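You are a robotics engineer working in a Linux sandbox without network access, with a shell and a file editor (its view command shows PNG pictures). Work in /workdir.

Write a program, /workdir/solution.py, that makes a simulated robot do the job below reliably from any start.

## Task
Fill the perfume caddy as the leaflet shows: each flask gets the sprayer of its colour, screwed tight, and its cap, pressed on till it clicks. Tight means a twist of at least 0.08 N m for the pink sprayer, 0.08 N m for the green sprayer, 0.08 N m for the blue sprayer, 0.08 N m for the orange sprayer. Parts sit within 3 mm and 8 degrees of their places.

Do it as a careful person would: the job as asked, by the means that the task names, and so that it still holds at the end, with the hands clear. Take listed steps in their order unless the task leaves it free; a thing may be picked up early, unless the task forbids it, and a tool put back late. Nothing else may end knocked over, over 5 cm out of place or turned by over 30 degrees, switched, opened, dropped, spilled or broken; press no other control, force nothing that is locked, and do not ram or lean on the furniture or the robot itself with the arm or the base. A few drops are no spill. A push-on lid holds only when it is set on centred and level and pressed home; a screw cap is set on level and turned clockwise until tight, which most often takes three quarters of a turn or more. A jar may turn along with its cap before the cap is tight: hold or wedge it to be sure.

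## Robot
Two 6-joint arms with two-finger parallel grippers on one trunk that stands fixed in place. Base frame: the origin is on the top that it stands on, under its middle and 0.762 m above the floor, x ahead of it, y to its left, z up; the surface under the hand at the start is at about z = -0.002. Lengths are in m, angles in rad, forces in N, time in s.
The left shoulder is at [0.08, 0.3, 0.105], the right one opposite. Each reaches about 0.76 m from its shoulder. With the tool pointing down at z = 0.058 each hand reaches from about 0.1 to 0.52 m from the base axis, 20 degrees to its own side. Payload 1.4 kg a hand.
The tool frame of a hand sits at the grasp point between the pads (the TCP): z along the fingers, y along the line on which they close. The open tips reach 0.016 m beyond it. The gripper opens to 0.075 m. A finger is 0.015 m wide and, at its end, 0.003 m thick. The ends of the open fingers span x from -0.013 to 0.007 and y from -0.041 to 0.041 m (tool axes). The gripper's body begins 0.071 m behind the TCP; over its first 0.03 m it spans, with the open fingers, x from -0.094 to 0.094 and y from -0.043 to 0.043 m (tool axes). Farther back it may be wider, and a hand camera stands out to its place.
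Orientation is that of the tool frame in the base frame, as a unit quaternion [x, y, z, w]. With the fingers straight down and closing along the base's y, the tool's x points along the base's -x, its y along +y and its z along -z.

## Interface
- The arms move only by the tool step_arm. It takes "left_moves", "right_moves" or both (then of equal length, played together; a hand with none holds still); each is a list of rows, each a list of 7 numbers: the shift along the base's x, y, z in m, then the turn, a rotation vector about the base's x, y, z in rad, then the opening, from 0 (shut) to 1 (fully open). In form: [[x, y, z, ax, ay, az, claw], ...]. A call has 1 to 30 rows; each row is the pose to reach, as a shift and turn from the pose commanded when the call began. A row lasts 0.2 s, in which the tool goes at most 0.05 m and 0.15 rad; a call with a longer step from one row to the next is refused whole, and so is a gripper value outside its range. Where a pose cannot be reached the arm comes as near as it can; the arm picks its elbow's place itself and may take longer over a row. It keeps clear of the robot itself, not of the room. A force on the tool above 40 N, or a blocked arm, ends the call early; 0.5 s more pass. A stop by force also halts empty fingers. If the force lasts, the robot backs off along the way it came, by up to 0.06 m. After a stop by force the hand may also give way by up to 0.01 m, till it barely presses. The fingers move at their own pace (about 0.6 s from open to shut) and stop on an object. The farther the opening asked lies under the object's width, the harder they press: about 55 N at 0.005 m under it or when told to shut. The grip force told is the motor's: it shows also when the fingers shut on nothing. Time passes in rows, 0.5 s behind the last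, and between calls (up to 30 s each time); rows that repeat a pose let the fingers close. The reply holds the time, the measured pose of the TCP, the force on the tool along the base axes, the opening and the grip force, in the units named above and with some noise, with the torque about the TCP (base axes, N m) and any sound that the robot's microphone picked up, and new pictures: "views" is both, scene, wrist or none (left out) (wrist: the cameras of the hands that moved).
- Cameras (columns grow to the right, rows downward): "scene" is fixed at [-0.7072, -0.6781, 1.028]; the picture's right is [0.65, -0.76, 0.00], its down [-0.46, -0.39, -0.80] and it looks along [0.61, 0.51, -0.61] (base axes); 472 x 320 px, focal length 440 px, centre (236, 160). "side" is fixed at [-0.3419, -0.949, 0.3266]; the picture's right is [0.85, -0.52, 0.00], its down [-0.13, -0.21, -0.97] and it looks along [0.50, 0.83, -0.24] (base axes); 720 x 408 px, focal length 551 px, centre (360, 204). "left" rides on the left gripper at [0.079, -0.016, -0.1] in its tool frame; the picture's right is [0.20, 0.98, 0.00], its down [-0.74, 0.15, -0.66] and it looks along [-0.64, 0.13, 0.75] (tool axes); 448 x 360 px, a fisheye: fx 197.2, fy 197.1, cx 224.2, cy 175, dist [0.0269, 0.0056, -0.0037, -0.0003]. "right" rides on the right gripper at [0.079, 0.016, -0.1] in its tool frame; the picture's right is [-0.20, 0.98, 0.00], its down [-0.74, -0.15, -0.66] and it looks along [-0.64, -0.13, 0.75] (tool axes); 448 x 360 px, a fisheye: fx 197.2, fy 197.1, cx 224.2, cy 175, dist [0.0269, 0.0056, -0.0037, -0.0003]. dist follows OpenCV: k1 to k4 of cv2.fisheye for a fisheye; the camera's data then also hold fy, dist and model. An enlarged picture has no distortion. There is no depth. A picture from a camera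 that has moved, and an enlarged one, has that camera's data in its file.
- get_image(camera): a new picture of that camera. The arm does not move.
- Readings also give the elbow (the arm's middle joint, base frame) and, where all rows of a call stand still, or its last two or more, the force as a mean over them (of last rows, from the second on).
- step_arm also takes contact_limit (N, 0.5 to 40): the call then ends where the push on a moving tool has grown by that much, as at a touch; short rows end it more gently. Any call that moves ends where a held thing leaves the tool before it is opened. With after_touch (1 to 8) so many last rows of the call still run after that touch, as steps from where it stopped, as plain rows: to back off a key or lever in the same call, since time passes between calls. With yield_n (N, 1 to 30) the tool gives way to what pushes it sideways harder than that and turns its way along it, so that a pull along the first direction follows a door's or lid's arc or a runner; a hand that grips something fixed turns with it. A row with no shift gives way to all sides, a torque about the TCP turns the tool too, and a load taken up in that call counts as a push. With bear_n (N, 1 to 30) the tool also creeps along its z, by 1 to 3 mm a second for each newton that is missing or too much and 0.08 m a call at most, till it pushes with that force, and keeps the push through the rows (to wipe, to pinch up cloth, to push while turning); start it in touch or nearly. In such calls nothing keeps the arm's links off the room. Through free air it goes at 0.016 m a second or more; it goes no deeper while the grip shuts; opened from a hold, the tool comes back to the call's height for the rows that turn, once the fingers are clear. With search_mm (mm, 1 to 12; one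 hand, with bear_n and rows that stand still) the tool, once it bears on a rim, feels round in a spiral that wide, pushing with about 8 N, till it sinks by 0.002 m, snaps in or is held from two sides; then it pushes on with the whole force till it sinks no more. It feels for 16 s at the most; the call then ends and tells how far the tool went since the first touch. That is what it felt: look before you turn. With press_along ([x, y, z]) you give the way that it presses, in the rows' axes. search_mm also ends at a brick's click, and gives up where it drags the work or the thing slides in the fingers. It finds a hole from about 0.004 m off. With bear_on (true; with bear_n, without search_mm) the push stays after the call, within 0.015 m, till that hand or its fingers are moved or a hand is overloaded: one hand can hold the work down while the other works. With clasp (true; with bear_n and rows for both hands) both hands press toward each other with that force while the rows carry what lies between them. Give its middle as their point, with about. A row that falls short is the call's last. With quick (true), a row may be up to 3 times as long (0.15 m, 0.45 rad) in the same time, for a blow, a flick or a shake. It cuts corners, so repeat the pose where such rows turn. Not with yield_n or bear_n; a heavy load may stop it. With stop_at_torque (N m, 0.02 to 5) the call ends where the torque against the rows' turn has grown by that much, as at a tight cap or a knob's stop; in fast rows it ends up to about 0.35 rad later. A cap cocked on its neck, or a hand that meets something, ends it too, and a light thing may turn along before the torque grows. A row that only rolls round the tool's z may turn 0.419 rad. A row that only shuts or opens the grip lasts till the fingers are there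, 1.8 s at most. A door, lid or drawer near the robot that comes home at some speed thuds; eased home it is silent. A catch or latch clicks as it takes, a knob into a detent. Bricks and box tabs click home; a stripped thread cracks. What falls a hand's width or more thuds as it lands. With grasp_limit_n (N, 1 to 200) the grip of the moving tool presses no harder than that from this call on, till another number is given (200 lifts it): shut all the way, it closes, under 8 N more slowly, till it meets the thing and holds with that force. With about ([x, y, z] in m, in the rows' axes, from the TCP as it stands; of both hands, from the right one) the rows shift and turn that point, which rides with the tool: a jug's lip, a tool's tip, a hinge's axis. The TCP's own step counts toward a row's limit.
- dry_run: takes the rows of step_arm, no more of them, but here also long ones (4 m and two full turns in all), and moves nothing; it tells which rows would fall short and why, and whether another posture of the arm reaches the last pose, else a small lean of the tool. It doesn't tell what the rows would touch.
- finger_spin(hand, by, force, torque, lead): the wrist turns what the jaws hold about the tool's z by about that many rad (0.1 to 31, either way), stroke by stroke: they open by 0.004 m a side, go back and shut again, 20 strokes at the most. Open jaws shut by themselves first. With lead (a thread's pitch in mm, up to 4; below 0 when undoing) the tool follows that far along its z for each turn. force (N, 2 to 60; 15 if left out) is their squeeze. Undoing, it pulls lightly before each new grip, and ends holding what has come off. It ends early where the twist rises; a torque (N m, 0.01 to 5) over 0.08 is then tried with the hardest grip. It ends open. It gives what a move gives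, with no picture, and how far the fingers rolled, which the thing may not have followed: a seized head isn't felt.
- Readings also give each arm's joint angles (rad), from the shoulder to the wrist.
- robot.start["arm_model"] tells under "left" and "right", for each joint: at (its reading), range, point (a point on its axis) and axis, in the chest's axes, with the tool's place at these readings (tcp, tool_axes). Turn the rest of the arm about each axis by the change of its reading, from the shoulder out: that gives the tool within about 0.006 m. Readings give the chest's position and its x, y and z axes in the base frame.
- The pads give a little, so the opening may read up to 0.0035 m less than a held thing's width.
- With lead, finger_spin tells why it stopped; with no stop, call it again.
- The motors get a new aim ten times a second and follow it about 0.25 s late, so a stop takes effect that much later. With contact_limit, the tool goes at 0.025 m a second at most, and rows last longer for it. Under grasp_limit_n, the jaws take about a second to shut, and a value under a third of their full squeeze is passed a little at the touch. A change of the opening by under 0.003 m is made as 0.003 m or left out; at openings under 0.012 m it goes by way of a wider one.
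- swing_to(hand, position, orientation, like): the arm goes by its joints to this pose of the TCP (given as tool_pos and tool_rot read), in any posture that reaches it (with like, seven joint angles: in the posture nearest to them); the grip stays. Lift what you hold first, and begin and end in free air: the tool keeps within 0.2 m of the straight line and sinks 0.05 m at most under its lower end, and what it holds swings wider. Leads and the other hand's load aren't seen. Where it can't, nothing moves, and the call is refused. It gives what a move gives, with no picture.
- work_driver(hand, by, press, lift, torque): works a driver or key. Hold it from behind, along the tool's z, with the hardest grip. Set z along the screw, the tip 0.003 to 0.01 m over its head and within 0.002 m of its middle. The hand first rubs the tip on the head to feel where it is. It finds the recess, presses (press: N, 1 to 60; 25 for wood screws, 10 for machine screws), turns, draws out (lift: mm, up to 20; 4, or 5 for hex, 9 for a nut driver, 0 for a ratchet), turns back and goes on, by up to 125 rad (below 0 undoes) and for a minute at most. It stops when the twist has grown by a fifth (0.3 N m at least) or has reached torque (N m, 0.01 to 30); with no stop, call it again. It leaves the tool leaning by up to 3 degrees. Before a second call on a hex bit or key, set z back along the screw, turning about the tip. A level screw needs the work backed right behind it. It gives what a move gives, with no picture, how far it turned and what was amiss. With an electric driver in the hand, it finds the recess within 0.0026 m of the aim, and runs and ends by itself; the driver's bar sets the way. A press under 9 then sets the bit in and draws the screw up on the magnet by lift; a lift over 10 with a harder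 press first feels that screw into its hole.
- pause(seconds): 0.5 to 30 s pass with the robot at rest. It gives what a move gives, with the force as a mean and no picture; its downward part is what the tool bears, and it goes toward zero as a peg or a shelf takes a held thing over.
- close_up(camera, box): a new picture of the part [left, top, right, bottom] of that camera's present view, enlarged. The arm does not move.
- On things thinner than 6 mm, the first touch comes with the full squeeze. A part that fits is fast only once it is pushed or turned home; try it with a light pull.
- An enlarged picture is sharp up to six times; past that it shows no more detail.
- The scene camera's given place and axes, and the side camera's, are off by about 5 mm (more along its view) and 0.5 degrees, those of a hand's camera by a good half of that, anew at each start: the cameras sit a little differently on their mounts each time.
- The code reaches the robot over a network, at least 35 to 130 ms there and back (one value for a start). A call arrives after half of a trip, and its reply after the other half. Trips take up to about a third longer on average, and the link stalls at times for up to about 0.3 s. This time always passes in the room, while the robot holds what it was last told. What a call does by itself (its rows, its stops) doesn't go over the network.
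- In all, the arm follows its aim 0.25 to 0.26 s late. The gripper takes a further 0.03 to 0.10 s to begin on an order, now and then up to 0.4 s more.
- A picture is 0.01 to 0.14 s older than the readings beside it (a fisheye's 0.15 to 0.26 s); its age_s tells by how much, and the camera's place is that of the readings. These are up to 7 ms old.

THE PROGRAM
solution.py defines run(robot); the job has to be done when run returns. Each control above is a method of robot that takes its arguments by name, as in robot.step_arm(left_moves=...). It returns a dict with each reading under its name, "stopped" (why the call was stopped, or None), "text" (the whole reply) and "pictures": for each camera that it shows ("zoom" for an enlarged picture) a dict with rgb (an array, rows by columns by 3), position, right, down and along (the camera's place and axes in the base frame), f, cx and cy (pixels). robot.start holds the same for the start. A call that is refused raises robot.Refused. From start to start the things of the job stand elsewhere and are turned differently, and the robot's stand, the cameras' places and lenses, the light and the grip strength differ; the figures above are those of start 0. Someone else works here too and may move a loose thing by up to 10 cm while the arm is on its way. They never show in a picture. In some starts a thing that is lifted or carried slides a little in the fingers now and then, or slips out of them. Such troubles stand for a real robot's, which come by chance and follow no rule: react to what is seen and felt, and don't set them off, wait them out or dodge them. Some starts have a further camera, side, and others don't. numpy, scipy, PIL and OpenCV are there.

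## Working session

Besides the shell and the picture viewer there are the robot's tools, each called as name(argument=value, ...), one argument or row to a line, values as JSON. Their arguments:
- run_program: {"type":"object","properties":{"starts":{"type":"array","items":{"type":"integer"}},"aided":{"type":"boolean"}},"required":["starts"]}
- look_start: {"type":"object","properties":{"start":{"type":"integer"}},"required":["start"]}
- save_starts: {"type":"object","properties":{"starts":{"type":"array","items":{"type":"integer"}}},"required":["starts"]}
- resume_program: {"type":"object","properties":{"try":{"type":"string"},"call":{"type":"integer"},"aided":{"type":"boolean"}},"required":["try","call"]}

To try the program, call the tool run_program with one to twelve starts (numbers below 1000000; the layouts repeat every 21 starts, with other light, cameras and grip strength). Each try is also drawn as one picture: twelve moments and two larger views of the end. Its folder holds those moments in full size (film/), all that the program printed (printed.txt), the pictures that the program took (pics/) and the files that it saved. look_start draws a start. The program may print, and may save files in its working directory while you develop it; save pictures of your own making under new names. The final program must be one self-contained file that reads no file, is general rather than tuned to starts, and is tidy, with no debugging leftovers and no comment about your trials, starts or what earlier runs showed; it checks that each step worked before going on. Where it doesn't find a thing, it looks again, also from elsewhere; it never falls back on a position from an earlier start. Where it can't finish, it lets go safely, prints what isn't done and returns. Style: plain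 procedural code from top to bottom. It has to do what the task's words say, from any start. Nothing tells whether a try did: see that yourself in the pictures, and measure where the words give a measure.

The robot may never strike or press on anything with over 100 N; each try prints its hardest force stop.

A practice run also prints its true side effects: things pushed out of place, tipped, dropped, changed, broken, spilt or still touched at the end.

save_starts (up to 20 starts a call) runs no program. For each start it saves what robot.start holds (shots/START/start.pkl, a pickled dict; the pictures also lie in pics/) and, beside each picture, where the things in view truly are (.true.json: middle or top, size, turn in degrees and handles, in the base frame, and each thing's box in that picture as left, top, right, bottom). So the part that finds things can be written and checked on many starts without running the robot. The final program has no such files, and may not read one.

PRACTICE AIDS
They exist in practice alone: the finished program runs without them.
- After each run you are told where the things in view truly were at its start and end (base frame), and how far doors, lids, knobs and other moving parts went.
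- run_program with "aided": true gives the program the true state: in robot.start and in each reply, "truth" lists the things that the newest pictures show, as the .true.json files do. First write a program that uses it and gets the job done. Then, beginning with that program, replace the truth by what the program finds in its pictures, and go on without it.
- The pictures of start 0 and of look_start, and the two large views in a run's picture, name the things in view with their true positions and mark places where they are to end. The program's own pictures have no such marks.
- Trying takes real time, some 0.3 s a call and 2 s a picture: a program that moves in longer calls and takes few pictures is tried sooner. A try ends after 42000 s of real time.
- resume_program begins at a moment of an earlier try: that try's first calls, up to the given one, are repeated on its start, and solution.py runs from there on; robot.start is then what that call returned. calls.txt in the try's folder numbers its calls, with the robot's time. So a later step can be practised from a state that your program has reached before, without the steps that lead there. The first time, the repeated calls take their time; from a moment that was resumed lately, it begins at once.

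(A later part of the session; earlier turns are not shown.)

```bash
cd /workdir && cat src/01_base.py src/02_arm.py
```

```text
"""Fills the perfume caddy as its leaflet shows.

The arms first survey the table and calibrate themselves on their own pictures. Then the
flasks, the sprayers, the caps, the funnel and the dropper are set in, in the leaflet's
order. Poses are 4x4 matrices in the base frame; lengths are in m and angles in rad.
"""
from types import SimpleNamespace as Record

import cv2
import numpy as np
from scipy import ndimage
from scipy.linalg import block_diag
from scipy.spatial import ConvexHull, cKDTree
from scipy.spatial.transform import Rotation

MM = 0.001
DEG = np.pi / 180
X, Y, Z = np.eye(3)
RANDOM = np.random.default_rng(0)


# ---------------------------------------------------------------- geometry

def rot(vector):
    """Rotation matrices of rotation vectors."""
    vector = np.asarray(vector, float)
    return Rotation.from_rotvec(vector.reshape(-1, 3)).as_matrix().reshape(vector.shape + (3,))


def turn(axis, angle):
    return rot(np.multiply.outer(angle, axis))


def rotvec(matrix):
    return Rotation.from_matrix(matrix).as_rotvec()


def frame(position=(0, 0, 0), rotation=np.eye(3)):
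    position = np.asarray(position, float)
    pose = np.zeros(np.broadcast_shapes(position.shape[:-1], rotation.shape[:-2]) + (4, 4))
    pose[..., :3, :3], pose[..., :3, 3], pose[..., 3, 3] = rotation, position, 1
    return pose


def invert(pose):
    back = np.swapaxes(pose[..., :3, :3], -1, -2)
    return frame(-(back @ pose[..., :3, 3:])[..., 0], back)


def to_world(pose, points):
    return np.asarray(points, float) @ pose[:3, :3].T + pose[:3, 3]


def to_local(pose, points):
    return (np.asarray(points, float) - pose[:3, 3]) @ pose[:3, :3]


def shifted(pose, shift):
    return frame(pose[..., :3, 3] + shift, pose[..., :3, :3])


def nudged(pose, step):
    """The pose shifted by step[:3] and turned about its own origin by step[3:]."""
    return frame(pose[..., :3, 3] + step[..., :3], rot(step[..., 3:]) @ pose[..., :3, :3])


def difference(pose, reference):
    """The step that nudges the reference to the pose."""
    spin = rotvec(pose[..., :3, :3] @ np.swapaxes(reference[..., :3, :3], -1, -2))
    return np.concatenate([pose[..., :3, 3] - reference[..., :3, 3], spin], -1)


def norm(vectors):
    return np.sqrt(dot(vectors, vectors))


def unit(vectors):
    return vectors / (norm(vectors)[..., None] + 1e-12)


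def dot(a, b):
    return np.einsum("...i,...i->...", a, b)


def heading(vector):
    return np.arctan2(vector[..., 1], vector[..., 0])


def wrap(angle, period=2 * np.pi):
    return (angle + period / 2) % period - period / 2


def ramp(value, low, high):
    return np.clip((value - low) / (high - low), 0, 1)


def grid(*axes):
    return np.stack(np.meshgrid(*axes, indexing="ij"), -1)


def search(worth, *ranges, count=1500):
    """The best values within the ranges, and their worth, by random trials that narrow down."""
    low, high = np.transpose(ranges)
    trials = RANDOM.uniform(low, high, (count, len(low)))
    for spread in np.geomspace(0.12, 0.02, 6):
        best = trials[np.argsort(-worth(*trials.T))[:12]]
        changes = spread * (high - low) * RANDOM.normal(size=(12, *best.shape)) * RANDOM.uniform(size=(12, *best.shape))
        trials = np.clip(np.vstack([best, *(best + 2 * changes)]), low, high)
    values = worth(*trials.T)
    return trials[values.argmax()], values.max()


# ---------------------------------------------------------------- arms

DOWN = np.diag([-1.0, 1.0, -1.0])
SHOULDER_OUT, UPPER_ARM, FOREARM, FOREARM_RISE, WRIST_LINK = 0.02, 0.264, 0.245, 0.06, 0.074
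WRIST_TO_TCP = np.array([0.044, 0.0, 0.1663])
FULL_OPENING = 0.075
JOINT_LOW = np.array([-2.5, -1.536, 0.035, -1.536, -1.536, -2.059])
JOINT_HIGH = np.array([2.5, 2.059, 3.054, 1.536, 1.536, 2.059])
JOINT_LAG = np.array([0.22, 0.5, 0.3, 0.22, 0.2, 0.25]) * DEG
JOINT_PLAY = np.array([0.15, 0.03, 0.02, 0.04, 0.06, 0.06]) * DEG
JOINT_STIFFNESS = np.array([80, 80, 80, 10, 10, 10])
JOINT_SLACK = np.array([0.09, 0.06, 0.06, 0.08, 0.09, 0.09]) * DEG

# A calibration holds joint offsets, the camera's and the base's misplacement, and joint flexes.
OFFSETS, MOUNT, BASE, FLEXES = slice(0, 6), slice(6, 12), slice(12, 18), slice(18, 22)
CALIBRATION_UNITS = np.repeat([DEG, DEG, MM, DEG, MM, DEG, 0.001], [3, 3, 3, 3, 3, 3, 4])
CALIBRATION_MEAN = CALIBRATION_UNITS * [0, 0.3, -0.4, 0.7, 0, 0, 0, 0, 0, 0, 0, 0,
                                        2, 0, -3, 0, -0.9, 0, 7, 9, 63, 73]
CALIBRATION_SPREAD = CALIBRATION_UNITS * [0.7, 0.6, 0.7, 3, 2, 3.5, 2.2, 2.2, 2.6, 0.25, 0.25, 0.25,
                                          12, 4, 3, 0.3, 0.4, 0.01, 3, 6, 20, 20]


def tool_pose(position, look=0.0, lean=0.0):
    """Fingers down and the camera facing the heading `look`; a positive lean raises it."""
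    return frame(position, turn(Z, look) @ turn(Y, lean) @ DOWN)


def arm_points(q):
    """Shoulder, elbow, forearm end, wrist centre and wrist link axes, seen from the arm's base."""
    plane = turn(Z, q[..., 0])
    shoulder = plane @ (SHOULDER_OUT * X)
    elbow = shoulder + plane @ turn(Y, q[..., 1]) @ (UPPER_ARM * Z)
    end = elbow + plane @ turn(Y, q[..., 1] + q[..., 2]) @ np.array([-FOREARM_RISE, 0, FOREARM])
    link = plane @ turn(Y, q[..., 1:4].sum(-1) - np.pi)
    return shoulder, elbow, end, end - link @ (WRIST_LINK * Z), link


def forward(base, q):
    *_, wrist, link = arm_points(q)
    rotation = link @ turn(X, -q[..., 4]) @ turn(Z, -q[..., 5]) @ DOWN
    return base @ frame(wrist + rotation @ WRIST_TO_TCP, rotation)


def inverse(base, pose):
    """Joint angles for tool poses; a pose out of reach gives an elbow beyond its range."""
    pose = invert(base) @ pose
    wrist = pose[..., :3, 3] - pose[..., :3, :3] @ WRIST_TO_TCP
    yaw = heading(wrist)
    m = turn(Z, -yaw) @ pose[..., :3, :3] @ DOWN
    pitch = np.arctan2(m[..., 0, 2], m[..., 2, 2])
    swing = np.arcsin(np.clip(m[..., 1, 2], -1, 1))
    roll = -np.arctan2(m[..., 1, 0], m[..., 1, 1])
    out = norm(wrist[..., :2]) - SHOULDER_OUT + WRIST_LINK * np.sin(pitch)
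    up = wrist[..., 2] + WRIST_LINK * np.cos(pitch)
    length = np.hypot(FOREARM, FOREARM_RISE)
    cosine = (out ** 2 + up ** 2 - UPPER_ARM ** 2 - length ** 2) / (2 * UPPER_ARM * length)
    bend = np.arccos(np.clip(cosine, -1, 1))
    lift = np.arctan2(out, up) - np.arctan2(length * np.sin(bend), UPPER_ARM + length * cosine)
    elbow = np.where(cosine > 0.995, -1.0, bend + np.arctan2(FOREARM_RISE, FOREARM))
    return np.stack([yaw, lift, elbow, pitch + np.pi - lift - elbow, swing, roll], -1)


def joint_error(q, calibration):
    """True minus read joint angles: fixed offsets, and flex under the arm's weight."""
    shoulder, elbow, end, wrist, link = arm_points(q)
    hand = (forward(np.eye(4), q) @ np.array([-0.03, 0, -0.09, 1]))[..., :3]
    arms = [hand + 0.6 * end + 1.2 * elbow - 2.8 * shoulder, hand + 0.8 * end - 1.8 * elbow, hand - end, hand - wrist]
    axes = [link[..., 1]] * 3 + [-link[..., 0]]
    moments = np.stack([dot(axis, np.cross(Z, lever)) for axis, lever in zip(axes, arms)], -1)
    error = np.zeros(q.shape) + calibration[OFFSETS]
    error[..., 1:5] += calibration[FLEXES] * moments
    error[..., 3:5] += 0.06 * DEG * np.tanh(moments[..., 2:] / 0.005)
    return error


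def set_calibration(arm, calibration):
    arm.calibration = calibration
    arm.base = nudged(arm.given_base, calibration[BASE])
    arm.mount = nudged(arm.given_mount, calibration[MOUNT])


def as_read(arm, q):
    return q - arm.slack - joint_error(q - arm.calibration[OFFSETS], arm.calibration)


def joint_room(arm, q):
    """How far true joint angles are from the nearest end of their ranges."""
    q = q - arm.calibration[OFFSETS]
    return np.minimum(q - JOINT_LOW, JOINT_HIGH - q).min(-1)


def joints(arm):
    return arm.driven + arm.slack + joint_error(arm.driven, arm.calibration)


def tool(arm):
    return forward(arm.base, joints(arm))


def read_pose(reply, name):
    return frame(reply[name + "_tool_pos"], Rotation.from_quat(reply[name + "_tool_rot"]).as_matrix())


def make_arm(robot, name):
    start = robot.start
    points, lens = start["arm_model"][name]["point"], start["pictures"][name]
    base = frame(np.round(np.add(start["chest position"], [*points[0][:2], points[1][2]]), 3))
    side, pose = np.sign(base[1, 3]), read_pose(start, name)
    camera_axes = rot(rotvec(np.transpose([lens["right"], lens["down"], lens["along"]])))
    arm = Record(robot=robot, name=name, side=side, lens=lens, given_base=base,
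                 given_mount=frame([0.079, -side * 0.016, -0.1], pose[:3, :3].T @ camera_axes),
                 belief=CALIBRATION_MEAN, doubt=np.diag(CALIBRATION_SPREAD ** 2), command=pose,
                 driven=inverse(base, pose), lag=np.zeros(6), slack=np.zeros(6), opening=FULL_OPENING, held=None,
                 way_out=None)
    set_calibration(arm, CALIBRATION_MEAN)
    take_readings(arm, start)
    return arm


def take_readings(arm, reply):
    arm.reading = read_pose(reply, arm.name)
    arm.q = inverse(arm.given_base, arm.reading)
    arm.driven = np.clip(arm.driven, arm.q - JOINT_PLAY, arm.q + JOINT_PLAY)
    arm.width = reply[arm.name + "_width"]
    arm.force = np.array(reply[arm.name + "_force"])
    arm.torque = np.array(reply[arm.name + "_wrist_torque"])
    arm.posture, arm.text, arm.time = list(reply[arm.name + "_joint angles"]), reply["text"], reply["time"]
    carry_along(arm)


def carry_along(arm):
    if arm.held:
        arm.held.pose = tool(arm) @ arm.grip


def send(arm, poses, opening=None, **options):
    """Commands poses (as the arm reads them), one a row. Returns why it stopped, or None."""
    arm.opening = arm.opening if opening is None else float(np.clip(opening, 0, FULL_OPENING))
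    told = ""
    for first in range(0, len(poses), 20):
        batch = np.array(poses[first:first + 20])
        rows = np.c_[difference(batch, arm.command), np.full(len(batch), arm.opening / FULL_OPENING)]
        reply = arm.robot.step_arm(**{arm.name + "_moves": rows.tolist()}, **options)
        if not reply["stopped"]:
            slack = JOINT_PLAY + 2 * JOINT_LAG
            for q in inverse(arm.given_base, batch):
                arm.driven = np.clip(arm.driven, q - slack, q + slack)
        take_readings(arm, reply)
        told = arm.text = told + arm.text
        arm.command = arm.reading if reply["stopped"] else batch[-1]
        if "out of reach" in told:
            hold_here(arm)
        trouble = reply["stopped"] or next((words for words in ("out of reach", "leant on something") if words in told), None)
        if trouble:
            arm.lag = np.zeros(6)
            return trouble
    return None


def hold_here(arm):
    """Makes the pose that is read the commanded one, so that later rows start from a known place."""
    try:
        arm.robot.swing_to(hand=arm.name, position=arm.reading[:3, 3].tolist(), like=arm.posture,
                           orientation=Rotation.from_matrix(arm.reading[:3, :3]).as_quat().tolist())
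        arm.command = arm.reading
    except arm.robot.Refused:
        if np.abs(inverse(arm.given_base, arm.command) - arm.q).max() > DEG:
            arm.command = arm.reading


def follow(arm, path, pace=1.0, **options):
    """Moves through true joint angles, leading each joint by what its friction holds back."""
    knots = np.vstack([inverse(arm.given_base, arm.command) - arm.lag, as_read(arm, np.atleast_2d(path))])
    fine = np.vstack([np.linspace(a, b, 12) for a, b in zip(knots, knots[1:])])
    poses = forward(arm.given_base, fine)
    steps = difference(poses[1:], poses[:-1])
    cost = np.max([norm(steps[:, :3]) / 0.036, norm(steps[:, 3:]) / 0.115,
                   np.abs(np.diff(fine, axis=0)).max(1) / 0.16], 0) / pace
    clock = np.r_[0, np.cumsum(cost + 1e-9)]
    ticks = clock[-1] - np.r_[np.arange(0.9, clock[-1], 1.0)[::-1], min(0.3, clock[-1] / 2), 0]
    rows, last = [], knots[0]
    for tick in ticks:
        q = np.array([np.interp(tick, clock, joint) for joint in fine.T])
        arm.lag = np.clip(arm.lag + 1.5 * (q - last), -JOINT_LAG - JOINT_PLAY, JOINT_LAG + JOINT_PLAY)
        rows.append(np.clip(q + arm.lag, JOINT_LOW + 0.004, JOINT_HIGH - 0.004))
        last = q
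    return send(arm, forward(arm.given_base, np.array(rows)), **options)


def pressing(arm, q, force, point):
    """The joint angles to aim for at q, so that a point of the hand bears on something with a force (N)."""
    spot = to_local(forward(arm.base, q), point)
    moves = ((forward(arm.base, q + 1e-6 * np.eye(6)) @ frame(spot))[:, :3, 3] - point) / 1e-6
    return q + moves @ force / JOINT_STIFFNESS


def line(start, end, step=0.01):
    """Poses on the straight way from start to end, without the start."""
    change = difference(end, start)
    count = int(max(norm(change[:3]), 0.1 * norm(change[3:])) / step) + 1
    return nudged(start, np.outer(np.arange(1, count + 1) / count, change))
```

```bash
cd /workdir && cat src/03_camera.py src/04_shapes.py src/05_edges.py
```

```text
# ---------------------------------------------------------------- pictures

def lens_gain(lens, angle):
    return np.polyval([*lens["dist"][::-1], 1], angle ** 2)


def to_pixels(lens, points):
    """Array coordinates (column, row) of points in the camera's axes."""
    if lens.get("model") == "fisheye":
        radius = norm(points[..., :2]) + 1e-12
        angle = np.minimum(np.arctan2(radius, points[..., 2]), 1.5)
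        scale = angle * lens_gain(lens, angle) / radius
    else:
        scale = 1 / np.maximum(points[..., 2], 1e-3)
    focal = np.array([lens["f"], lens.get("fy", lens["f"])])
    return points[..., :2] * scale[..., None] * focal + [lens["cx"] - 0.5, lens["cy"] - 0.5]


def to_rays(lens, pixels):
    flat = (pixels - np.array([lens["cx"] - 0.5, lens["cy"] - 0.5])) / [lens["f"], lens.get("fy", lens["f"])]
    if lens.get("model") == "fisheye":
        radius = angle = norm(flat) + 1e-12
        for _ in range(5):
            angle = radius / lens_gain(lens, angle)
        flat = flat * (np.tan(np.minimum(angle, 1.5)) / radius)[..., None]
    return unit(np.concatenate([flat, np.ones_like(flat[..., :1])], -1))


def project(view, points):
    return to_pixels(view.lens, to_local(view.pose, points))


def look_up(image, pixels):
    flat = pixels.reshape(-1, 2).astype(np.float32)
    sheet = np.pad(flat, ((0, 512 - len(flat) % 512), (0, 0))).reshape(-1, 512, 2)
    values = cv2.remap(image, sheet, None, cv2.INTER_LINEAR, borderMode=cv2.BORDER_REPLICATE)
    return values.reshape((-1,) + image.shape[2:])[:len(flat)].reshape(pixels.shape[:-1] + image.shape[2:])


def in_picture(view, points):
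    local = to_local(view.pose, points)
    return (look_up(view.clear, to_pixels(view.lens, local)) > 0) & (local[..., 2] > 0.01)


def cover(view, clouds, margin=0.012):
    """The pixels that convex clouds of points cover, with a margin given as an angle."""
    image = np.ones(view.rgb.shape[:2], np.uint8)
    for points in clouds:
        points = points[to_local(view.pose, points)[:, 2] > 0.01]
        if len(points):
            cv2.fillConvexPoly(image, cv2.convexHull(np.clip(project(view, points), -3e4, 3e4).astype(np.int32)), 0)
    return cv2.distanceTransform(image, cv2.DIST_L2, 3) <= margin * view.lens["f"]


def make_view(arm, picture):
    """A picture with its camera's pose and a mask of the pixels that show the room."""
    view = Record(arm=arm, lens=picture, rgb=np.ascontiguousarray(picture["rgb"]), pose=tool(arm) @ arm.mount)
    clear = ~cover(view, edge_clouds(hand_bodies(tool(arm), arm.width)))
    if picture.get("model") == "fisheye":
        rows, columns = np.indices(clear.shape)
        clear &= np.hypot(rows - picture["cy"], columns - picture["cx"]) < 1.12 * picture["f"]
    view.clear = np.pad(clear[3:-3, 3:-3], 3).astype(np.uint8)
    return view


def wide_view(arm):
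    return make_view(arm, arm.robot.get_image(camera=arm.name)["pictures"][arm.name])


def zoom_view(arm, box):
    reply = arm.robot.close_up(camera=arm.name, box=[int(edge) for edge in box])
    return make_view(arm, reply["pictures"]["zoom"])


def view_of(arm, points, border=5):
    """An enlarged picture that holds the points, or None if they are out of sight."""
    height, width = arm.lens["rgb"].shape[:2]
    pixels = to_pixels(arm.lens, to_local(tool(arm) @ arm.mount, points))
    middle, half = (pixels.max(0) + pixels.min(0)) / 2, np.maximum(np.ptp(pixels, axis=0) / 2 + border, 24)
    low, high = np.maximum(middle - half, 0), np.minimum(middle + half, [width, height])
    return zoom_view(arm, [*low, *high]) if (high - low).min() > 16 else None


# ---------------------------------------------------------------- shapes (given in mm)

COLOURS = ("pink", "green", "blue", "orange")
PAINTS = (None, *COLOURS, "gold", "white", "black", "steel", "ground")


def box(x, y, z):
    return grid(x, y, z).reshape(-1, 3).astype(float)


def lathe(*profile, at=(0, 0), sides=24):
    """Corners of the body of revolution with the given (radius, height) pairs."""
    angles = np.arange(sides) * 2 * np.pi / sides
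    return np.array([(at[0] + r * np.cos(a), at[1] + r * np.sin(a), z) for r, z in profile for a in angles])


def solid(corners, paint=None, opaque=True, spacing=3.0):
    """A convex piece. Its edge samples hold a point, a direction and both faces' normals."""
    corners = np.asarray(corners, float) * MM
    hull = ConvexHull(corners)
    samples = [np.zeros((0, 4, 3))]
    for (face, corner), other in np.ndenumerate(hull.neighbors):
        first, second = hull.equations[[face, other], :3]
        if spacing and other > face and first @ second < 0.9999:
            a, b = corners[np.delete(hull.simplices[face], corner)]
            count = max(1, round(norm(b - a) / (spacing * MM)))
            if norm(b - a) > 0.3 * MM:
                samples.append([(a + (b - a) * (k + 0.5) / count, unit(b - a), first, second) for k in range(count)])
    middle = (corners.min(0) + corners.max(0)) / 2
    planes, bevels = np.unique(hull.equations.round(7) + 0.0, axis=0), unit(np.delete(box(*[(-1, 0, 1)] * 3), 13, 0))
    return Record(corners=corners, planes=planes, bounds=np.r_[planes, np.c_[bevels, -(corners @ bevels.T).max(0)]],
                  paint=paint, opaque=opaque, samples=np.vstack(samples), middle=middle, radius=norm(corners - middle).max())


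def marking(corners, facing=1, spacing=3.0):
    """A flat outline on a top or bottom face, such as the mouth of a hole."""
    piece = solid(np.vstack([corners, corners - 0.02 * Z]), None, False, spacing)
    piece.samples = piece.samples[piece.samples[:, 2:, 2].max(1) > 0.9]
    piece.samples[:, 2:] = unit(facing * Z + 0.35 * np.cross(piece.samples[:, 1:2], [Z, -Z]))
    return piece


def make_body(name, solids, pose=np.eye(4), **more):
    counts = [len(piece.samples) for piece in solids]
    corners = np.vstack([piece.corners for piece in solids])
    return Record(name=name, solids=solids, pose=pose, corners=corners, radius=norm(corners).max(),
                  samples=np.vstack([piece.samples for piece in solids]),
                  opaque=np.repeat([piece.opaque for piece in solids], counts),
                  paints=np.repeat([PAINTS.index(piece.paint) for piece in solids], counts), **more)


def placed(body, pose):
    return Record(**{**vars(body), "pose": pose})


def edge_clouds(bodies):
    return [to_world(body.pose, np.vstack([piece.corners, piece.samples[:, 0]]))
            for body in bodies for piece in body.solids]


def flask_solids(colour):
    label = box((14.1, 14.2), (-11, 11), (-0.55, 13.45))
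    return [solid(box((-14, 14), (-14, 14), (-34, 24.5)), opaque=False, spacing=0),
            solid(lathe((7.3, 24.5), (7.3, 34)), opaque=False, spacing=0),
            solid(box((-11.6, 11.6), (-11.6, 11.6), (-26.5, 17.7)), colour),
            *[solid(label @ turn(Z, k * np.pi / 2), "white") for k in range(4)]]


def sprayer_solids(colour):
    return [solid(lathe((10.9, -8), (10.9, 8)), colour),
            solid(lathe((6.5, 8), (6.5, 21), (5.5, 22), sides=16), "steel"),
            solid(lathe((1.6, -54), (1.6, -8), sides=14), "white")]


def cap_solids(colour):
    return [solid(lathe((12.55, -13.6), (12.55, 12.6), (11.3, 14)), colour),
            *[marking(lathe(rim), facing=-1) for rim in ((8.1, -13.6), (6.6, -12.3))]]


def funnel_solids(_):
    return [solid(lathe((16, -18), (16, -8.6), (3, 5.3), sides=36), "steel"),
            solid(lathe((3.05, 5.3), (3.05, 18), sides=14))]


def dropper_solids(_):
    return [solid(lathe((8.5, -5.3), (8.5, 5.6)), "gold"),
            solid(lathe((5.7, 5.6), (6.6, 10), (6.6, 22), (5.8, 25), (4.2, 26.7), (1, 27.5), sides=16), "black"),
            solid(lathe((3.6, -26.5), (3.6, -5.3), sides=14))]


def make_part(kind, colour=None):
    solids = dict(flask=flask_solids, sprayer=sprayer_solids, cap=cap_solids, funnel=funnel_solids,
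                  dropper=dropper_solids)[kind](colour)
    return make_body(f"{colour} {kind}" if colour else kind, solids, None, kind=kind, colour=colour,
                     core=next(piece for piece in solids if piece.paint), missed=0, seated=False, fast=False)


POCKETS = dict(zip(COLOURS, (-117.0, -57.0, 3.0, 63.0)))
BOSS, HOLE = (120.0, -19.9), (120.0, 25.5)
CADDY_HALF, BOARD_HALF, BOARD_MIDDLE = (147.15, 42.7), (410, 125), (-92.5, 20)
BOARD_TOP, TABLE_TOP = -28, -34
STANDS = [(-382, 105, 22), (-307, 105, 22), (-112, 105, 22), (-37, 105, 22), (113, 105, -4)]


def caddy_solids():
    return [solid(box(*np.outer(CADDY_HALF, (-1, 1)), (BOARD_TOP + 1, -0.7)), spacing=8),
            solid(lathe((13, 0), (13, 5), (11, 7), at=BOSS)),
            *[marking(lathe(rim, at=HOLE, sides=16)) for rim in ((5.7, 0), (4.15, -1.5))],
            *[marking(box((x - half, x + half), (-half, half), (z,)), spacing=5)
              for x in POCKETS.values() for half, z in ((16.2, 0), (14.7, -1.5))]]


def board_solids():
    corners = [lathe((12, TABLE_TOP), (12, BOARD_TOP), at=BOARD_MIDDLE + np.subtract(BOARD_HALF, 12) * (x, y), sides=12)
               for x in (-1, 1) for y in (-1, 1)]
    return [solid(np.vstack(corners), spacing=16),
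            *[solid(box((x - 14, x + 14), (y - 14, y + 14), (BOARD_TOP, top)), spacing=8) for x, y, top in STANDS],
            *[marking(lathe((3, top - 1), at=(x, y), sides=12)) for x, y, top in STANDS[:4]]]


def ground_under(world, points):
    """Height of the table, the board or the caddy under the points."""
    on_board = (np.abs(to_local(world.board.pose, points)[..., :2] / MM - BOARD_MIDDLE) < BOARD_HALF).all(-1)
    on_caddy = (np.abs(to_local(world.caddy.pose, points)[..., :2] / MM) < CADDY_HALF).all(-1)
    return world.board.pose[2, 3] + MM * np.select([on_caddy, on_board], [0, BOARD_TOP], TABLE_TOP)


def chest_solids():
    """The chest of drawers behind the board, with its handles and the leaflet on its easel."""
    handles = [np.vstack([box((-x, x), (y, 0), (z - 5, z + 5)) for x, y in ((54, -1), (40, -21), (18, -34))])
               for z in (12, 81)]
    leaflet = box((-210, 210), (0, 3), (-10, 292)) @ turn(X, 30 * DEG) + (0, -19, 140)
    return [*[solid(box((-165.5, 165.5), (0, 12), z), spacing=12) for z in ((-22, 43), (49, 113))],
            solid(box((-170, 170), (6, 220), (TABLE_TOP, 127)), spacing=0),
            solid(leaflet, spacing=12),
            solid(np.vstack([leaflet, box((-210, 210), (160,), (127,))]), opaque=False, spacing=0),
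            *[solid(corners, opaque=False, spacing=0) for corners in handles]]


def shunned_solids():
    """Room beyond the board's far corners for things too tall or too clear for the survey to show."""
    return [solid(corners, opaque=False, spacing=0) for corners in (
        lathe((70, TABLE_TOP), (115, 100), (105, 360), at=(-618, 245), sides=12), box((80, 135), (190, 310), (TABLE_TOP, 2)))]


def finger_piece(*sections):
    """Corners of a finger's stretch from (z, x of its slanted edge, thickness) sections."""
    return np.vstack([box((back, 7), (0, thickness), (z,)) for z, back, thickness in sections])


FINGER_SECTIONS = [(16, -4, 3), (-15, -33, 8), (-35, -57, 16), (-48, -95, 23), (-68, -95, 23)]
FINGERS = [make_body("finger", [solid(finger_piece(*pair) * [1, side, 1])
                                for pair in zip(FINGER_SECTIONS, FINGER_SECTIONS[1:])]) for side in (-1, 1)]
PALM = make_body("palm", [solid(box((-90, 9), (-45, 45), (-86, -66))),
                          solid(lathe((30, -190), (30, -86), at=(-44, 0), sides=12)),
                          solid(box((-91, -70), (-20, 20), (-113, -86)))])


def hand_bodies(pose, width):
    return [placed(PALM, pose)] + [placed(finger, pose @ frame(side * width / 2 * Y))
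                                   for finger, side in zip(FINGERS, (-1, 1))]


def hidden(points, eye, bodies, margin=-0.25 * MM):
    """Which points have a body, grown by the margin, between them and the eye."""
    covered = np.zeros(len(points), bool)
    if not len(points):
        return covered
    middle = points.mean(0)
    spread = norm(points - middle).max() + margin
    for body in bodies:
        if norm(np.cross(body.pose[:3, 3] - middle, unit(eye - middle))) > body.radius + spread:
            continue
        start, origin = to_local(body.pose, points), to_local(body.pose, eye)
        way = origin - start
        for piece in body.solids:
            if not piece.opaque:
                continue
            share = np.clip(dot(piece.middle - start, way) / dot(way, way), 0, 1)
            near = ~covered & (norm(start + share[:, None] * way - piece.middle) < piece.radius + margin)
            if near.any():
                height = start[near] @ piece.planes[:, :3].T + piece.planes[:, 3] - margin
                rate = way[near] @ piece.planes[:, :3].T + 1e-12
                enter = np.where(rate < 0, -height / rate, 0).max(1)
                covered[near] = np.where(rate > 0, -height / rate, 1).min(1) > np.maximum(enter, 0)
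    return covered


def distance(body, points):
    """At least how far the points are outside the body; negative inside."""
    local = to_local(body.pose, points)
    return np.min([(local @ piece.bounds[:, :3].T + piece.bounds[:, 3]).max(-1) for piece in body.solids], 0)


# ---------------------------------------------------------------- matching shapes to pictures

def outline(view, body, others=()):
    """The body's edge samples that the view shows, with their directions across the edges."""
    eye = view.pose[:3, 3]
    points, along, first, second = np.moveaxis(body.samples @ body.pose[:3, :3].T, 1, 0)
    points = points + body.pose[:3, 3]
    sight = unit(eye - points)
    facing = (dot(first, sight) > 0).astype(int) + (dot(second, sight) > 0)
    shown = ((facing == 1) | (facing == 2) & (dot(first, second) < 0.85)) & (np.abs(dot(along, sight)) < 0.95)
    shown &= in_picture(view, points)
    shown[shown] = ~hidden((points + 2 * MM * sight * ~body.opaque[:, None])[shown], eye, [body, *others])
    across = unit(np.cross(along, sight))
    across *= np.sign(dot(across, first + second))[:, None]
    return Record(points=points[shown], along=along[shown], across=across[shown], index=np.flatnonzero(shown),
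                  paints=np.where(facing == 1, body.paints, 0)[shown],
                  grain=(norm(eye - points) / view.lens["f"])[shown])


STEPS = np.linspace(-1, 1, 49)


def edge_profiles(view, edges, reach):
    """How much the picture looks like the edge, at STEPS of the reach across each sample."""
    middle = project(view, edges.points)
    across = project(view, edges.points + edges.across * reach) - middle
    along = project(view, edges.points + edges.along * 0.5 * MM) - middle
    pixels = middle[:, None] + across[:, None] * STEPS[:, None]
    rgb = np.mean([look_up(view.rgb, pixels + k * along[:, None]) for k in (-1, 0, 1)], 0, dtype=np.float32)
    step = reach * (STEPS[1] - STEPS[0])
    blur = max(1.0, 0.7 * np.median(edges.grain) / step)
    slope = norm(ndimage.gaussian_filter1d(np.log(rgb + 15), blur, axis=1, order=1, mode="nearest")) * 2.5 * blur
    before, after = np.roll(slope, 1, 1), np.roll(slope, -1, 1)
    peak = (slope > before) & (slope >= after) & (np.abs(STEPS) < 0.99)
    edges.offsets = reach * STEPS + peak * step * (after - before) / (4 * slope - 2 * (after + before) + 1e-9)
    edges.strength = peak * slope ** 2 / (slope ** 2 + 0.12 ** 2 + (0.3 * slope.max(1, keepdims=True)) ** 2)
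    if edges.paints.any():
        paint = (look_up(paint_map(view), pixels.round()) >> edges.paints[:, None] & 1).astype(np.float32)
        paint, gap = ndimage.gaussian_filter1d(paint, 0.5 * MM / step, axis=1), round(1.3 * MM / step)
        inside, outside = [paint.take(np.arange(len(STEPS)) + shift, 1, mode="clip") for shift in (-gap, gap)]
        fits = inside * (1 - outside * (edges.paints < PAINTS.index("white"))[:, None])
        edges.strength *= np.where(edges.paints[:, None], 0.2 + 0.8 * fits, 0.8)
    return edges


def gather_edges(views, body, reach, others=()):
    found = []
    for number, view in enumerate(views):
        edges = outline(view, body, others)
        if len(edges.points) > 5:
            edges.view = np.full(len(edges.points), number)
            found.append(vars(edge_profiles(view, edges, reach)))
    return Record(**{key: np.concatenate([each[key] for each in found]) for key in found[0]}) if found else None


def nearest_edges(edges, expected, tolerance):
    """Offset and weight of the best picture edge near where each sample is expected."""
    tolerance = np.hypot(tolerance, 0.7 * edges.grain)
    merit = edges.strength * np.exp(-0.5 * ((edges.offsets - expected[:, None]) / tolerance[:, None]) ** 2)
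    best = np.arange(len(merit)), merit.argmax(1)
    return edges.offsets[best], merit[best]


def edge_noise(edges):
    return 4 * np.hypot(0.15 * MM, 0.4 * edges.grain)


def levers(edges, origin):
    return np.c_[edges.across, np.cross(edges.points - origin, edges.across)]


def refine(body, views, spread, reaches=(4 * MM, 2 * MM), others=()):
    """Moves the body onto the edges in the views, about as far as the spread allows."""
    prior, support = body.pose, 0.0
    for reach in reaches:
        edges = gather_edges(views, body, reach, others)
        if edges is None:
            return 0.0
        slopes, step = levers(edges, body.pose[:3, 3]), np.zeros(6)
        for tolerance in np.geomspace(0.5, 0.12, 10) * reach:
            offsets, merit = nearest_edges(edges, slopes @ step, tolerance)
            weighted = slopes.T * merit / edge_noise(edges) ** 2
            step = np.linalg.solve(weighted @ slopes + np.diag(spread ** -2.0),
                                   weighted @ offsets - difference(body.pose, prior) / spread ** 2)
        body.pose, support = nudged(body.pose, step), merit.mean()
    return support
```

```bash
cd /workdir && cat src/06_calibration.py src/07_finding.py
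```

```text
# ---------------------------------------------------------------- calibration

def make_stop(arm, views):
    """Pictures taken from one posture."""
    return Record(arm=arm, q=arm.driven, slack=np.zeros(6), views=views)


def camera_pose(stop, calibration):
    q = stop.q + stop.slack + joint_error(stop.q, calibration)
    return forward(nudged(stop.arm.given_base, calibration[BASE]), q) @ nudged(stop.arm.given_mount, calibration[MOUNT])


def place_cameras(stops):
    for stop in stops:
        stop.pose = camera_pose(stop, stop.arm.calibration)
        for view in stop.views:
            view.pose = stop.pose


def linearise(stops):
    """How the cameras move with the arms' calibrations and the stops' joint slacks."""
    place_cameras(stops)
    arms, size = list({stop.arm.name: stop.arm for stop in stops}.values()), len(CALIBRATION_MEAN)
    shared, own = [], []
    for stop in stops:
        moved = np.array([camera_pose(stop, stop.arm.calibration + step) for step in 1e-6 * np.eye(size)])
        slopes = difference(moved, stop.pose).T / 1e-6
        shared.append([slopes * (arm is stop.arm) for arm in arms])
        own.append(slopes[:, OFFSETS])
    doubt = block_diag(*[arm.doubt for arm in arms], *[np.diag(JOINT_SLACK ** 2)] * len(stops))
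    return Record(arms=arms, stops=stops, slopes=np.c_[np.block(shared), block_diag(*own)], prior=np.linalg.inv(doubt))


def adjust(chain, weight, pull):
    """One least-squares step, given the normal equations for the cameras' poses."""
    away = np.concatenate([arm.calibration - arm.belief for arm in chain.arms] + [stop.slack for stop in chain.stops])
    chain.doubt = np.linalg.inv(chain.slopes.T @ weight @ chain.slopes + chain.prior)
    away += chain.doubt @ (chain.slopes.T @ pull - chain.prior @ away)
    shared, own = np.split(away, [-6 * len(chain.stops)])
    for arm, change in zip(chain.arms, np.split(shared, len(chain.arms))):
        set_calibration(arm, arm.belief + change)
    for stop, slack in zip(chain.stops, own.reshape(-1, 6)):
        stop.slack = slack
    place_cameras(chain.stops)


def adopt(chain):
    for arm, own in zip(chain.arms, np.arange(2 * len(CALIBRATION_MEAN)).reshape(2, -1)):
        arm.belief, arm.doubt = arm.calibration, chain.doubt[np.ix_(own, own)]


def features(view):
    """Distinctive spots, as rows of a ray, its uncertainty and a descriptor."""
    sift = cv2.SIFT_create(550, contrastThreshold=0.02, enable_precise_upscale=True)
    spots, looks = sift.detectAndCompute(cv2.cvtColor(view.rgb, cv2.COLOR_RGB2GRAY), None)
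    if not len(spots):
        return np.zeros((0, 132), np.float32)
    rays, size = to_rays(view.lens, np.array([spot.pt for spot in spots])), np.array([spot.size for spot in spots])
    usable = in_picture(view, to_world(view.pose, rays)) & (size < 0.05 * view.lens["f"])
    rows = np.c_[rays, (0.15 + 0.06 * size) / view.lens["f"], np.sqrt(looks / looks.sum(1, keepdims=True))]
    return rows[usable].astype(np.float32)


def match_stops(stops):
    """Pairs of rays from different stops that seem to show the same spot."""
    spots = [np.vstack([features(view) for view in stop.views]) for stop in stops]
    first, pairs = np.cumsum([0] + [len(rows) for rows in spots]), []
    for i, j in zip(*np.triu_indices(len(stops), 1)):
        if len(spots[i]) and len(spots[j]):
            likeness = spots[i][:, 4:] @ spots[j][:, 4:].T
            own, best = np.arange(len(likeness)), likeness.argmax(1)
            mutual, top = likeness.argmax(0)[best] == own, likeness.max(1)
            likeness[own, best] = 0
            pairs.append(np.c_[first[i] + own, first[j] + best][mutual & (1 - top < 0.62 * (1 - likeness.max(1)))])
    pairs, rows = np.vstack(pairs).T, np.vstack(spots)
    return Record(stop=np.searchsorted(first, pairs, "right") - 1, rays=rows[pairs, :3], noise=np.hypot(*rows[pairs, 3]),
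                  repeats=np.bincount(pairs.ravel())[pairs].mean(0))


def meeting_terms(stops, matches, tolerance):
    """Normal equations for camera steps that make matched rays meet."""
    poses = np.array([stop.pose for stop in stops])[matches.stop]
    a, b = (poses[..., :3, :3] @ matches.rays[..., None])[..., 0]
    apart = poses[1, :, :3, 3] - poses[0, :, :3, 3]
    scale = np.hypot(norm(np.cross(a, apart)), norm(np.cross(b, apart)))[:, None] / np.sqrt(2)
    normal = np.cross(a, b) / scale
    miss = dot(normal, apart)
    normal -= unit(apart) * dot(normal, unit(apart))[:, None]
    slopes, row = np.zeros((len(miss), len(stops), 6)), np.arange(len(miss))
    slopes[row, matches.stop[0]] = np.c_[-normal, np.cross(a, np.cross(b, apart)) / scale]
    slopes[row, matches.stop[1]] = np.c_[normal, np.cross(b, np.cross(apart, a)) / scale]
    slopes, noise = slopes.reshape(len(miss), -1), np.hypot(matches.noise, tolerance)
    weighted = slopes.T / (noise + miss ** 2 / noise / 4) ** 2 / matches.repeats
    return weighted @ slopes, -weighted @ miss


def align_stops(stops, matches):
    for tolerances in np.geomspace(0.06, 0.0003, 18).reshape(2, -1):
        chain = linearise(stops)
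        for tolerance in tolerances:
            adjust(chain, *meeting_terms(stops, matches, tolerance))


def align_to_rig(stops, rig, reaches, matches=None, others=()):
    """Adjusts the calibrations till the rig's edges lie on those in the pictures."""
    chain = linearise(stops)
    for reach in reaches:
        seen = [(stop.pose, gather_edges(stop.views, rig, reach, others)) for stop in stops]
        for tolerance in np.geomspace(0.5, 0.12, 6) * reach:
            weights, pulls, merits = np.zeros((len(stops), 6, 6)), np.zeros((len(stops), 6)), [0.0]
            for k, (pose, edges) in enumerate(seen):
                if edges is not None:
                    slopes = -levers(edges, pose[:3, 3])
                    expected = slopes @ difference(stops[k].pose, pose)
                    offsets, merit = nearest_edges(edges, expected, tolerance)
                    weighted = slopes.T * merit / edge_noise(edges) ** 2
                    weights[k], pulls[k] = weighted @ slopes, weighted @ (offsets - expected)
                    merits.extend(merit)
            weight, pull = meeting_terms(stops, matches, 0) if matches else (0, 0)
            adjust(chain, weight + block_diag(*weights), pull + pulls.ravel())
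    chain.support, chain.samples = np.mean(merits), len(merits)
    return chain


def colours_at(views, points):
    """Colours that the views show at the points; NaN where a view doesn't show them."""
    colours = np.full((len(views), len(points), 3), np.nan, np.float32)
    for row, view in zip(colours, views):
        shown = in_picture(view, points)
        row[shown] = look_up(view.rgb, project(view, points[shown]))
    return colours


def find_rig(views):
    """The caddy with its board: a white bar on a dark ground. Returns it and how well it fits."""
    cell = 4 * MM
    places = grid(np.arange(0.05, 0.65, cell), np.arange(-0.6, 0.6, cell), [-0.005 - TABLE_TOP * MM])[:, :, 0]
    whiteness = np.ma.median(np.ma.masked_invalid(colours_at(views, places.reshape(-1, 3)).min(-1)), 0)
    whiteness = np.log(15 + whiteness.filled(np.ma.median(whiteness))).reshape(places.shape[:2])
    around, yaws, scores = grid(*[np.arange(-45, 46) * cell] * 2, [0])[:, :, 0], np.arange(0, 180, 2) * DEG, []
    for yaw in yaws:
        beyond = (np.abs(around @ turn(Z, yaw))[..., :2] - np.array(CADDY_HALF) * MM).max(-1)
        inside, rim = beyond < 0, (beyond >= 0) & (beyond < 0.02)
        scores.append(cv2.filter2D(whiteness, -1, inside / inside.sum() - rim / rim.sum()))
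    best = np.unravel_index(np.argmax(scores), np.shape(scores))
    model = make_body("caddy", caddy_solids() + board_solids())
    rigs = [placed(model, frame(places[best[1:]], turn(Z, yaws[best[0]] + way))) for way in (0, np.pi)]
    fits = [refine(rig, views, np.array([0.01, 0.01, 0.01, 0.01, 0.01, 0.03]), (0.016, 0.008, 0.004)) for rig in rigs]
    rig = rigs[np.argmax(fits)]
    return placed(rig, frame(rig.pose[:3, 3], turn(Z, heading(rig.pose[:3, 0])))), max(fits)


# ---------------------------------------------------------------- finding the things

CELL, SPACE_LOW, SPACE_HIGH = 5 * MM, np.array([-0.62, -0.2, -0.026]), np.array([0.42, 0.3, 0.06])


def find_chest(views, rig):
    """Looks for the chest along the board's far side. Returns it and how well it fits."""
    model = make_body("chest", chest_solids())
    chests = [placed(model, rig.pose @ frame([x, y, 0])) for x in np.arange(-0.27, 0, 0.03) for y in (0.17, 0.2)]
    spread = np.array([0.02, 0.02, 0.001, 0.001, 0.001, 0.05])
    chest = max(chests, key=lambda each: refine(each, views, spread, (0.024, 0.008), [rig]))
    return chest, refine(chest, views, spread, (0.006,), [rig])


def learn_light(arm, views, rig):
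    """Notes how this arm's camera renders the caddy, the board and the table."""
    def typical(xs, ys, z):
        points = to_world(rig.pose, box(xs, ys, (z,)) * MM)
        return np.nanmedian(colours_at([view for view in views if view.arm is arm], points), (0, 1))
    white = typical(range(-140, 100, 10), (-35, -25, 25, 35), 0)
    arm.light = Record(white=white, board=typical(range(-480, 300, 20), (-90, -70, 70), BOARD_TOP) / white,
                       table=typical(range(-480, 300, 20), (-140, -120), TABLE_TOP) / white)


def paint_map(view):
    """For each pixel, one bit for every paint that it could show."""
    if not hasattr(view, "paints"):
        light, focal = view.arm.light, view.lens["f"]
        rgb = cv2.GaussianBlur(view.rgb.astype(np.float32) + 1, (0, 0), 0.3 + focal / 600) / light.white
        hue, depth, value = cv2.split(cv2.cvtColor(rgb, cv2.COLOR_RGB2HSV))
        tint = rgb / (rgb @ np.ones((3, 1), np.float32))
        board, table = [np.abs(tint - ground / ground.sum()) @ np.ones(3, np.float32) < limit
                        for ground, limit in ((light.board, 0.055), (light.table, 0.11))]
        shade = np.log(value + 0.1)
        detail = cv2.GaussianBlur(np.abs(shade - cv2.GaussianBlur(shade, (0, 0), focal / 100)), (0, 0), focal / 150)
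        detail = np.minimum(500 * detail, 255).astype(np.uint8)
        busy = detail > 12 + 1.5 * cv2.medianBlur(detail, int(min(focal / 4, 250)) | 1)
        warm = depth > 1.15 - light.table.min() / light.table.max()
        grey = (depth < 0.3) & ~board & ~table
        masks = dict(pink=(hue > 315) & (depth > 0.3), green=(abs(hue - 125) < 30) & (depth > 0.3),
                     blue=(abs(hue - 217) < 16) & (depth > 0.45), orange=(abs(hue - 25) < 16) & warm,
                     gold=(abs(hue - 37) < 17) & (warm | busy & (depth > 0.5)), white=grey & (value > 0.7 * light.board.max()),
                     black=grey & (value < 0.8 * light.board.max()), steel=(grey | busy & (depth < 0.5)) & ~((abs(hue - 150) < 45) & (depth > 0.15)),
                     ground=(board | table) & ~busy)
        view.paints = sum(mask.astype(np.uint16) << PAINTS.index(paint) for paint, mask in masks.items())
    return view.paints


def painted(view, *paints):
    return (paint_map(view) & sum(1 << PAINTS.index(paint) for paint in set(paints)) > 0) * view.clear.astype(np.float32)


def paint_votes(views, points, others=()):
    """For each paint and point, how many views show that paint there; row 0 counts all views."""
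    votes = np.zeros((len(PAINTS), len(points)), np.int16)
    for view in views:
        local = to_local(view.pose, points).astype(np.float32)
        ahead = np.flatnonzero(local[:, 2] > 0.02)
        bits = look_up((paint_map(view) | 1) * view.clear, to_pixels(view.lens, local[ahead]).round())
        bits[hidden(points[ahead], view.pose[:3, 3], others, 1 * MM)] = 0
        votes[:, ahead] += (bits >> np.arange(len(PAINTS), dtype=np.uint16)[:, None] & 1).astype(np.int16)
    return votes


def paint_space(views, world):
    """Cells over the table, and for each paint the share of the views that show it there."""
    cells = grid(*[np.arange(low, high, CELL) for low, high in zip(SPACE_LOW, SPACE_HIGH)])
    points = to_world(world.board.pose, cells.reshape(-1, 3))
    votes = paint_votes(views, points)
    filled = (votes[0] >= 2) & (votes[PAINTS.index("ground")] < 0.4 * votes[0])
    filled[filled] = distance(world.chest, points[filled]) > 4 * MM
    votes[:, ~filled] = 0
    votes[:, filled] = paint_votes(views, points[filled], [world.board, world.caddy, world.chest])
    votes[PAINTS.index("ground")] = votes[0] - votes[PAINTS.index("ground")]
    return dict(zip(PAINTS, (votes / (votes[0] + np.float32(1))).reshape((-1,) + cells.shape[:3])))


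def blobs(share):
    """Middles of the compact blobs in a paint's shares, in the board's frame, the strongest first."""
    weight = share ** 3
    mass = ndimage.gaussian_filter(weight, 1.2) - 1.5 * ndimage.gaussian_filter(weight, (4, 4, 1.2))
    peaks = np.argwhere((mass == ndimage.maximum_filter(mass, 3)) & (mass > 0.01))
    cells, middles = np.argwhere(weight > 0.005), []
    for middle in sorted(peaks, key=lambda peak: -mass[tuple(peak)])[:60]:
        near = cells[norm(cells - middle) < 8]
        for _ in range(3):
            middle = np.average(near, 0, weight[tuple(near.T)] * np.exp(-(norm(near - middle) / 2.6) ** 4))
        if all(norm(middle - other) > 2.5 for other in middles):
            middles.append(middle)
    return [SPACE_LOW + CELL * middle for middle in middles]


def pointing(axes):
    """Rotations that bring z onto the axes and keep y level."""
    return turn(Z, heading(axes)) @ turn(Y, np.arccos(np.clip(axes[..., 2], -1, 1)))


def rested(world, part, poses):
    """The poses lowered or raised till the part touches the ground."""
    corners = np.einsum("...ij,nj->...ni", poses[..., :3, :3], part.corners) + poses[..., None, :3, 3]
    inner = 0.7 * corners + 0.3 * poses[..., None, :3, 3]
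    return shifted(poses, (ground_under(world, inner) - corners[..., 2]).max(-1)[..., None] * Z)


def filling(part, views, poses, shifts):
    """For each pose and shift, how well the outlines of the part's pieces enclose their paints."""
    scores = []
    for piece in part.solids:
        if not piece.paint or np.ptp(piece.corners, axis=0).min() < MM:
            continue
        corners = piece.corners[::1 + len(piece.corners) // 40]
        corners = corners @ np.swapaxes(poses[:, :3, :3], 1, 2) + poses[:, None, :3, 3]
        middle, score = corners.mean((0, 1)), 0
        for view in views:
            around = turn(Z, np.arange(8) * np.pi / 4)[:, 0] @ pointing(unit(view.pose[:3, 3] - middle)).T
            rim = np.take_along_axis(corners, (corners @ around.T).argmax(1)[..., None], 1)
            rim, around = (rim + np.roll(rim, 1, 1)) / 2, unit(around + np.roll(around, 1, 0))
            moves, own = project(view, middle + shifts) - project(view, middle), painted(view, piece.paint)
            inside, outside = [project(view, rim + gap * MM * around)[:, None] + moves[:, None]
                               for gap in (-1.5, 6 if piece.paint == "steel" else 3)]
            covered = (own + painted(view, *[other.paint for other in part.solids])) / 2 if piece is part.core else own
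            score += (look_up(covered, inside) - 0.8 * look_up(own, outside)).mean(-1) / len(views)
        scores.append(np.maximum(score, 0) + 0.1)
    return np.prod(scores, 0) ** (1 / len(scores))


def likely_poses(world, part, views, middle):
    """Ways in which the part could stand or lie with its main piece near the middle, and a score."""
    tilts = dict(sprayer=np.arange(8, 125, 8), dropper=[80, 100], funnel=[15, 115], cap=[18, 90, 180]).get(part.kind, [90])
    headings = np.arange(0, 360, 6 if part.kind == "sprayer" else 12) * DEG
    upright = turn(Z, np.arange(0, 90, 22.5 if part.kind == "flask" else 90) * DEG)
    turns = np.vstack([upright, *(turn(Z, headings)[:, None] @ turn(Y, np.multiply(tilts, DEG)))])
    poses = frame(middle, turns) @ frame(-part.core.middle)
    if part.kind == "sprayer":
        shifts = box(*[(-3, 0, 3)] * 3) * MM
    else:
        poses, shifts = rested(world, part, poses), box(*[np.linspace(-9, 9, 7)] * 2, (0,)) * MM
    scores = filling(part, views, poses, shifts)
    poses, scores = shifted(poses, shifts[scores.argmax(1)]), scores.max(1)
    best, chosen = scores.max(), list(poses[:len(upright)])
    while len(chosen) < 7:
        scores -= poses[:, :3, 2] @ chosen[-1][:3, 2] > np.cos(17 * DEG)
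        chosen.append(poses[scores.argmax()])
    return best, chosen


def best_views(views, point, others, count):
    """The sharpest views of a point, each from another place."""
    chosen = []
    for view in sorted(views, key=lambda each: norm(each.pose[:3, 3] - point) / each.lens["f"]):
        eye = view.pose[:3, 3]
        if len(chosen) < count and all(norm(eye - other.pose[:3, 3]) > MM for other in chosen) \
                and in_picture(view, point + box(*[(-9, 9)] * 3) * MM).mean() > 0.7 and not hidden(point[None], eye, others):
            chosen.append(view)
    return chosen


def likeness(part, views, others):
    """How well the views show every paint of the part where it is placed, from 0 to 1."""
    edges = gather_edges(views, part, 3 * MM, others)
    if edges is None:
        return 0.0
    _, merit = nearest_edges(edges, 0 * edges.grain, 0.6 * MM)
    paints = part.paints[edges.index]
    counts = np.bincount(paints)
    means = (np.bincount(paints, merit) + 1.5) / (counts + 10)
    top = max(to_world(part.pose, part.corners)[:, 2]) - part.pose[2, 3]
    votes = paint_votes(views, part.pose[:3, 3] + top * Z + box((-6, 0, 6), (-6, 0, 6), (25,)) * MM)
    taller = len(views) > 3 and not votes[PAINTS.index("ground")].all()
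    return np.exp(np.average(np.log(means), weights=np.sqrt(counts))) * (1 - 0.25 * taller)


def fit_part(part, poses, views, others):
    """The part at the best of the poses after refinement, with its likeness."""
    spread, tries = np.repeat([4 * MM, 0.2], 3), [placed(part, pose) for pose in poses]
    for count, reaches, keep in ((5, (5 * MM,), 3), (9, (4 * MM, 2.5 * MM), 1)):
        for each in tries:
            refine(each, views[:count], spread, reaches, others)
            each.likeness = likeness(each, views[:count], others)
        tries = sorted(tries, key=lambda each: -each.likeness)[:keep]
    return tries[0]


def others_than(world, *parts):
    return [body for body in (world.board, world.caddy, world.chest, world.shunned, *world.parts)
            if body.pose is not None and all(body is not part for part in parts)]


def sightings(world, part, views, space):
    """Fits of the part to the likeliest blobs that no other thing accounts for, the best first."""
    others, tries = others_than(world, part), []
    covered = sum(space[paint] for paint in {piece.paint for piece in part.solids} - {None})
    for middle in blobs(np.minimum(np.minimum(covered, space[None]), 1.4 * space[part.core.paint])):
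        point = to_world(world.board.pose, middle)
        if len(tries) < 16 and all(distance(body, point) > 0 for body in others):
            near = best_views(views, point, others, 9)
            if near:
                tries.append((*likely_poses(world, part, near[:6], point), near))
    tries.sort(key=lambda each: -each[0])
    return sorted([fit_part(part, poses, near, others) for _, poses, near in tries[:4]], key=lambda fit: -fit.likeness)


def note_clutter(world, space):
    """Whatever else stands on the table: cells never seen as ground, from the table up."""
    solid_cells = (space["ground"] > 0.88 * space[None]) & (space[None] > 0.7)
    world.clutter = np.cumprod(solid_cells, 2).astype(bool) & solid_cells[..., :3].all(2, keepdims=True)
    sort_out_clutter(world)


def sort_out_clutter(world):
    """Takes the known things out of the clutter, and measures the room around the rest."""
    points = to_world(world.board.pose, SPACE_LOW + CELL * np.argwhere(world.clutter[..., :1]))
    known = np.min([distance(body, points) for body in others_than(world)], 0) < 12 * MM
    for arm in world.arms:
        known |= norm((points - arm.base[:3, 3])[:, :2]) < 0.15
    world.clutter[world.clutter[..., 0]] &= ~known[:, None]
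    world.room = CELL * ndimage.distance_transform_edt(~np.pad(world.clutter, ((0, 0), (0, 0), (0, 14))))
```

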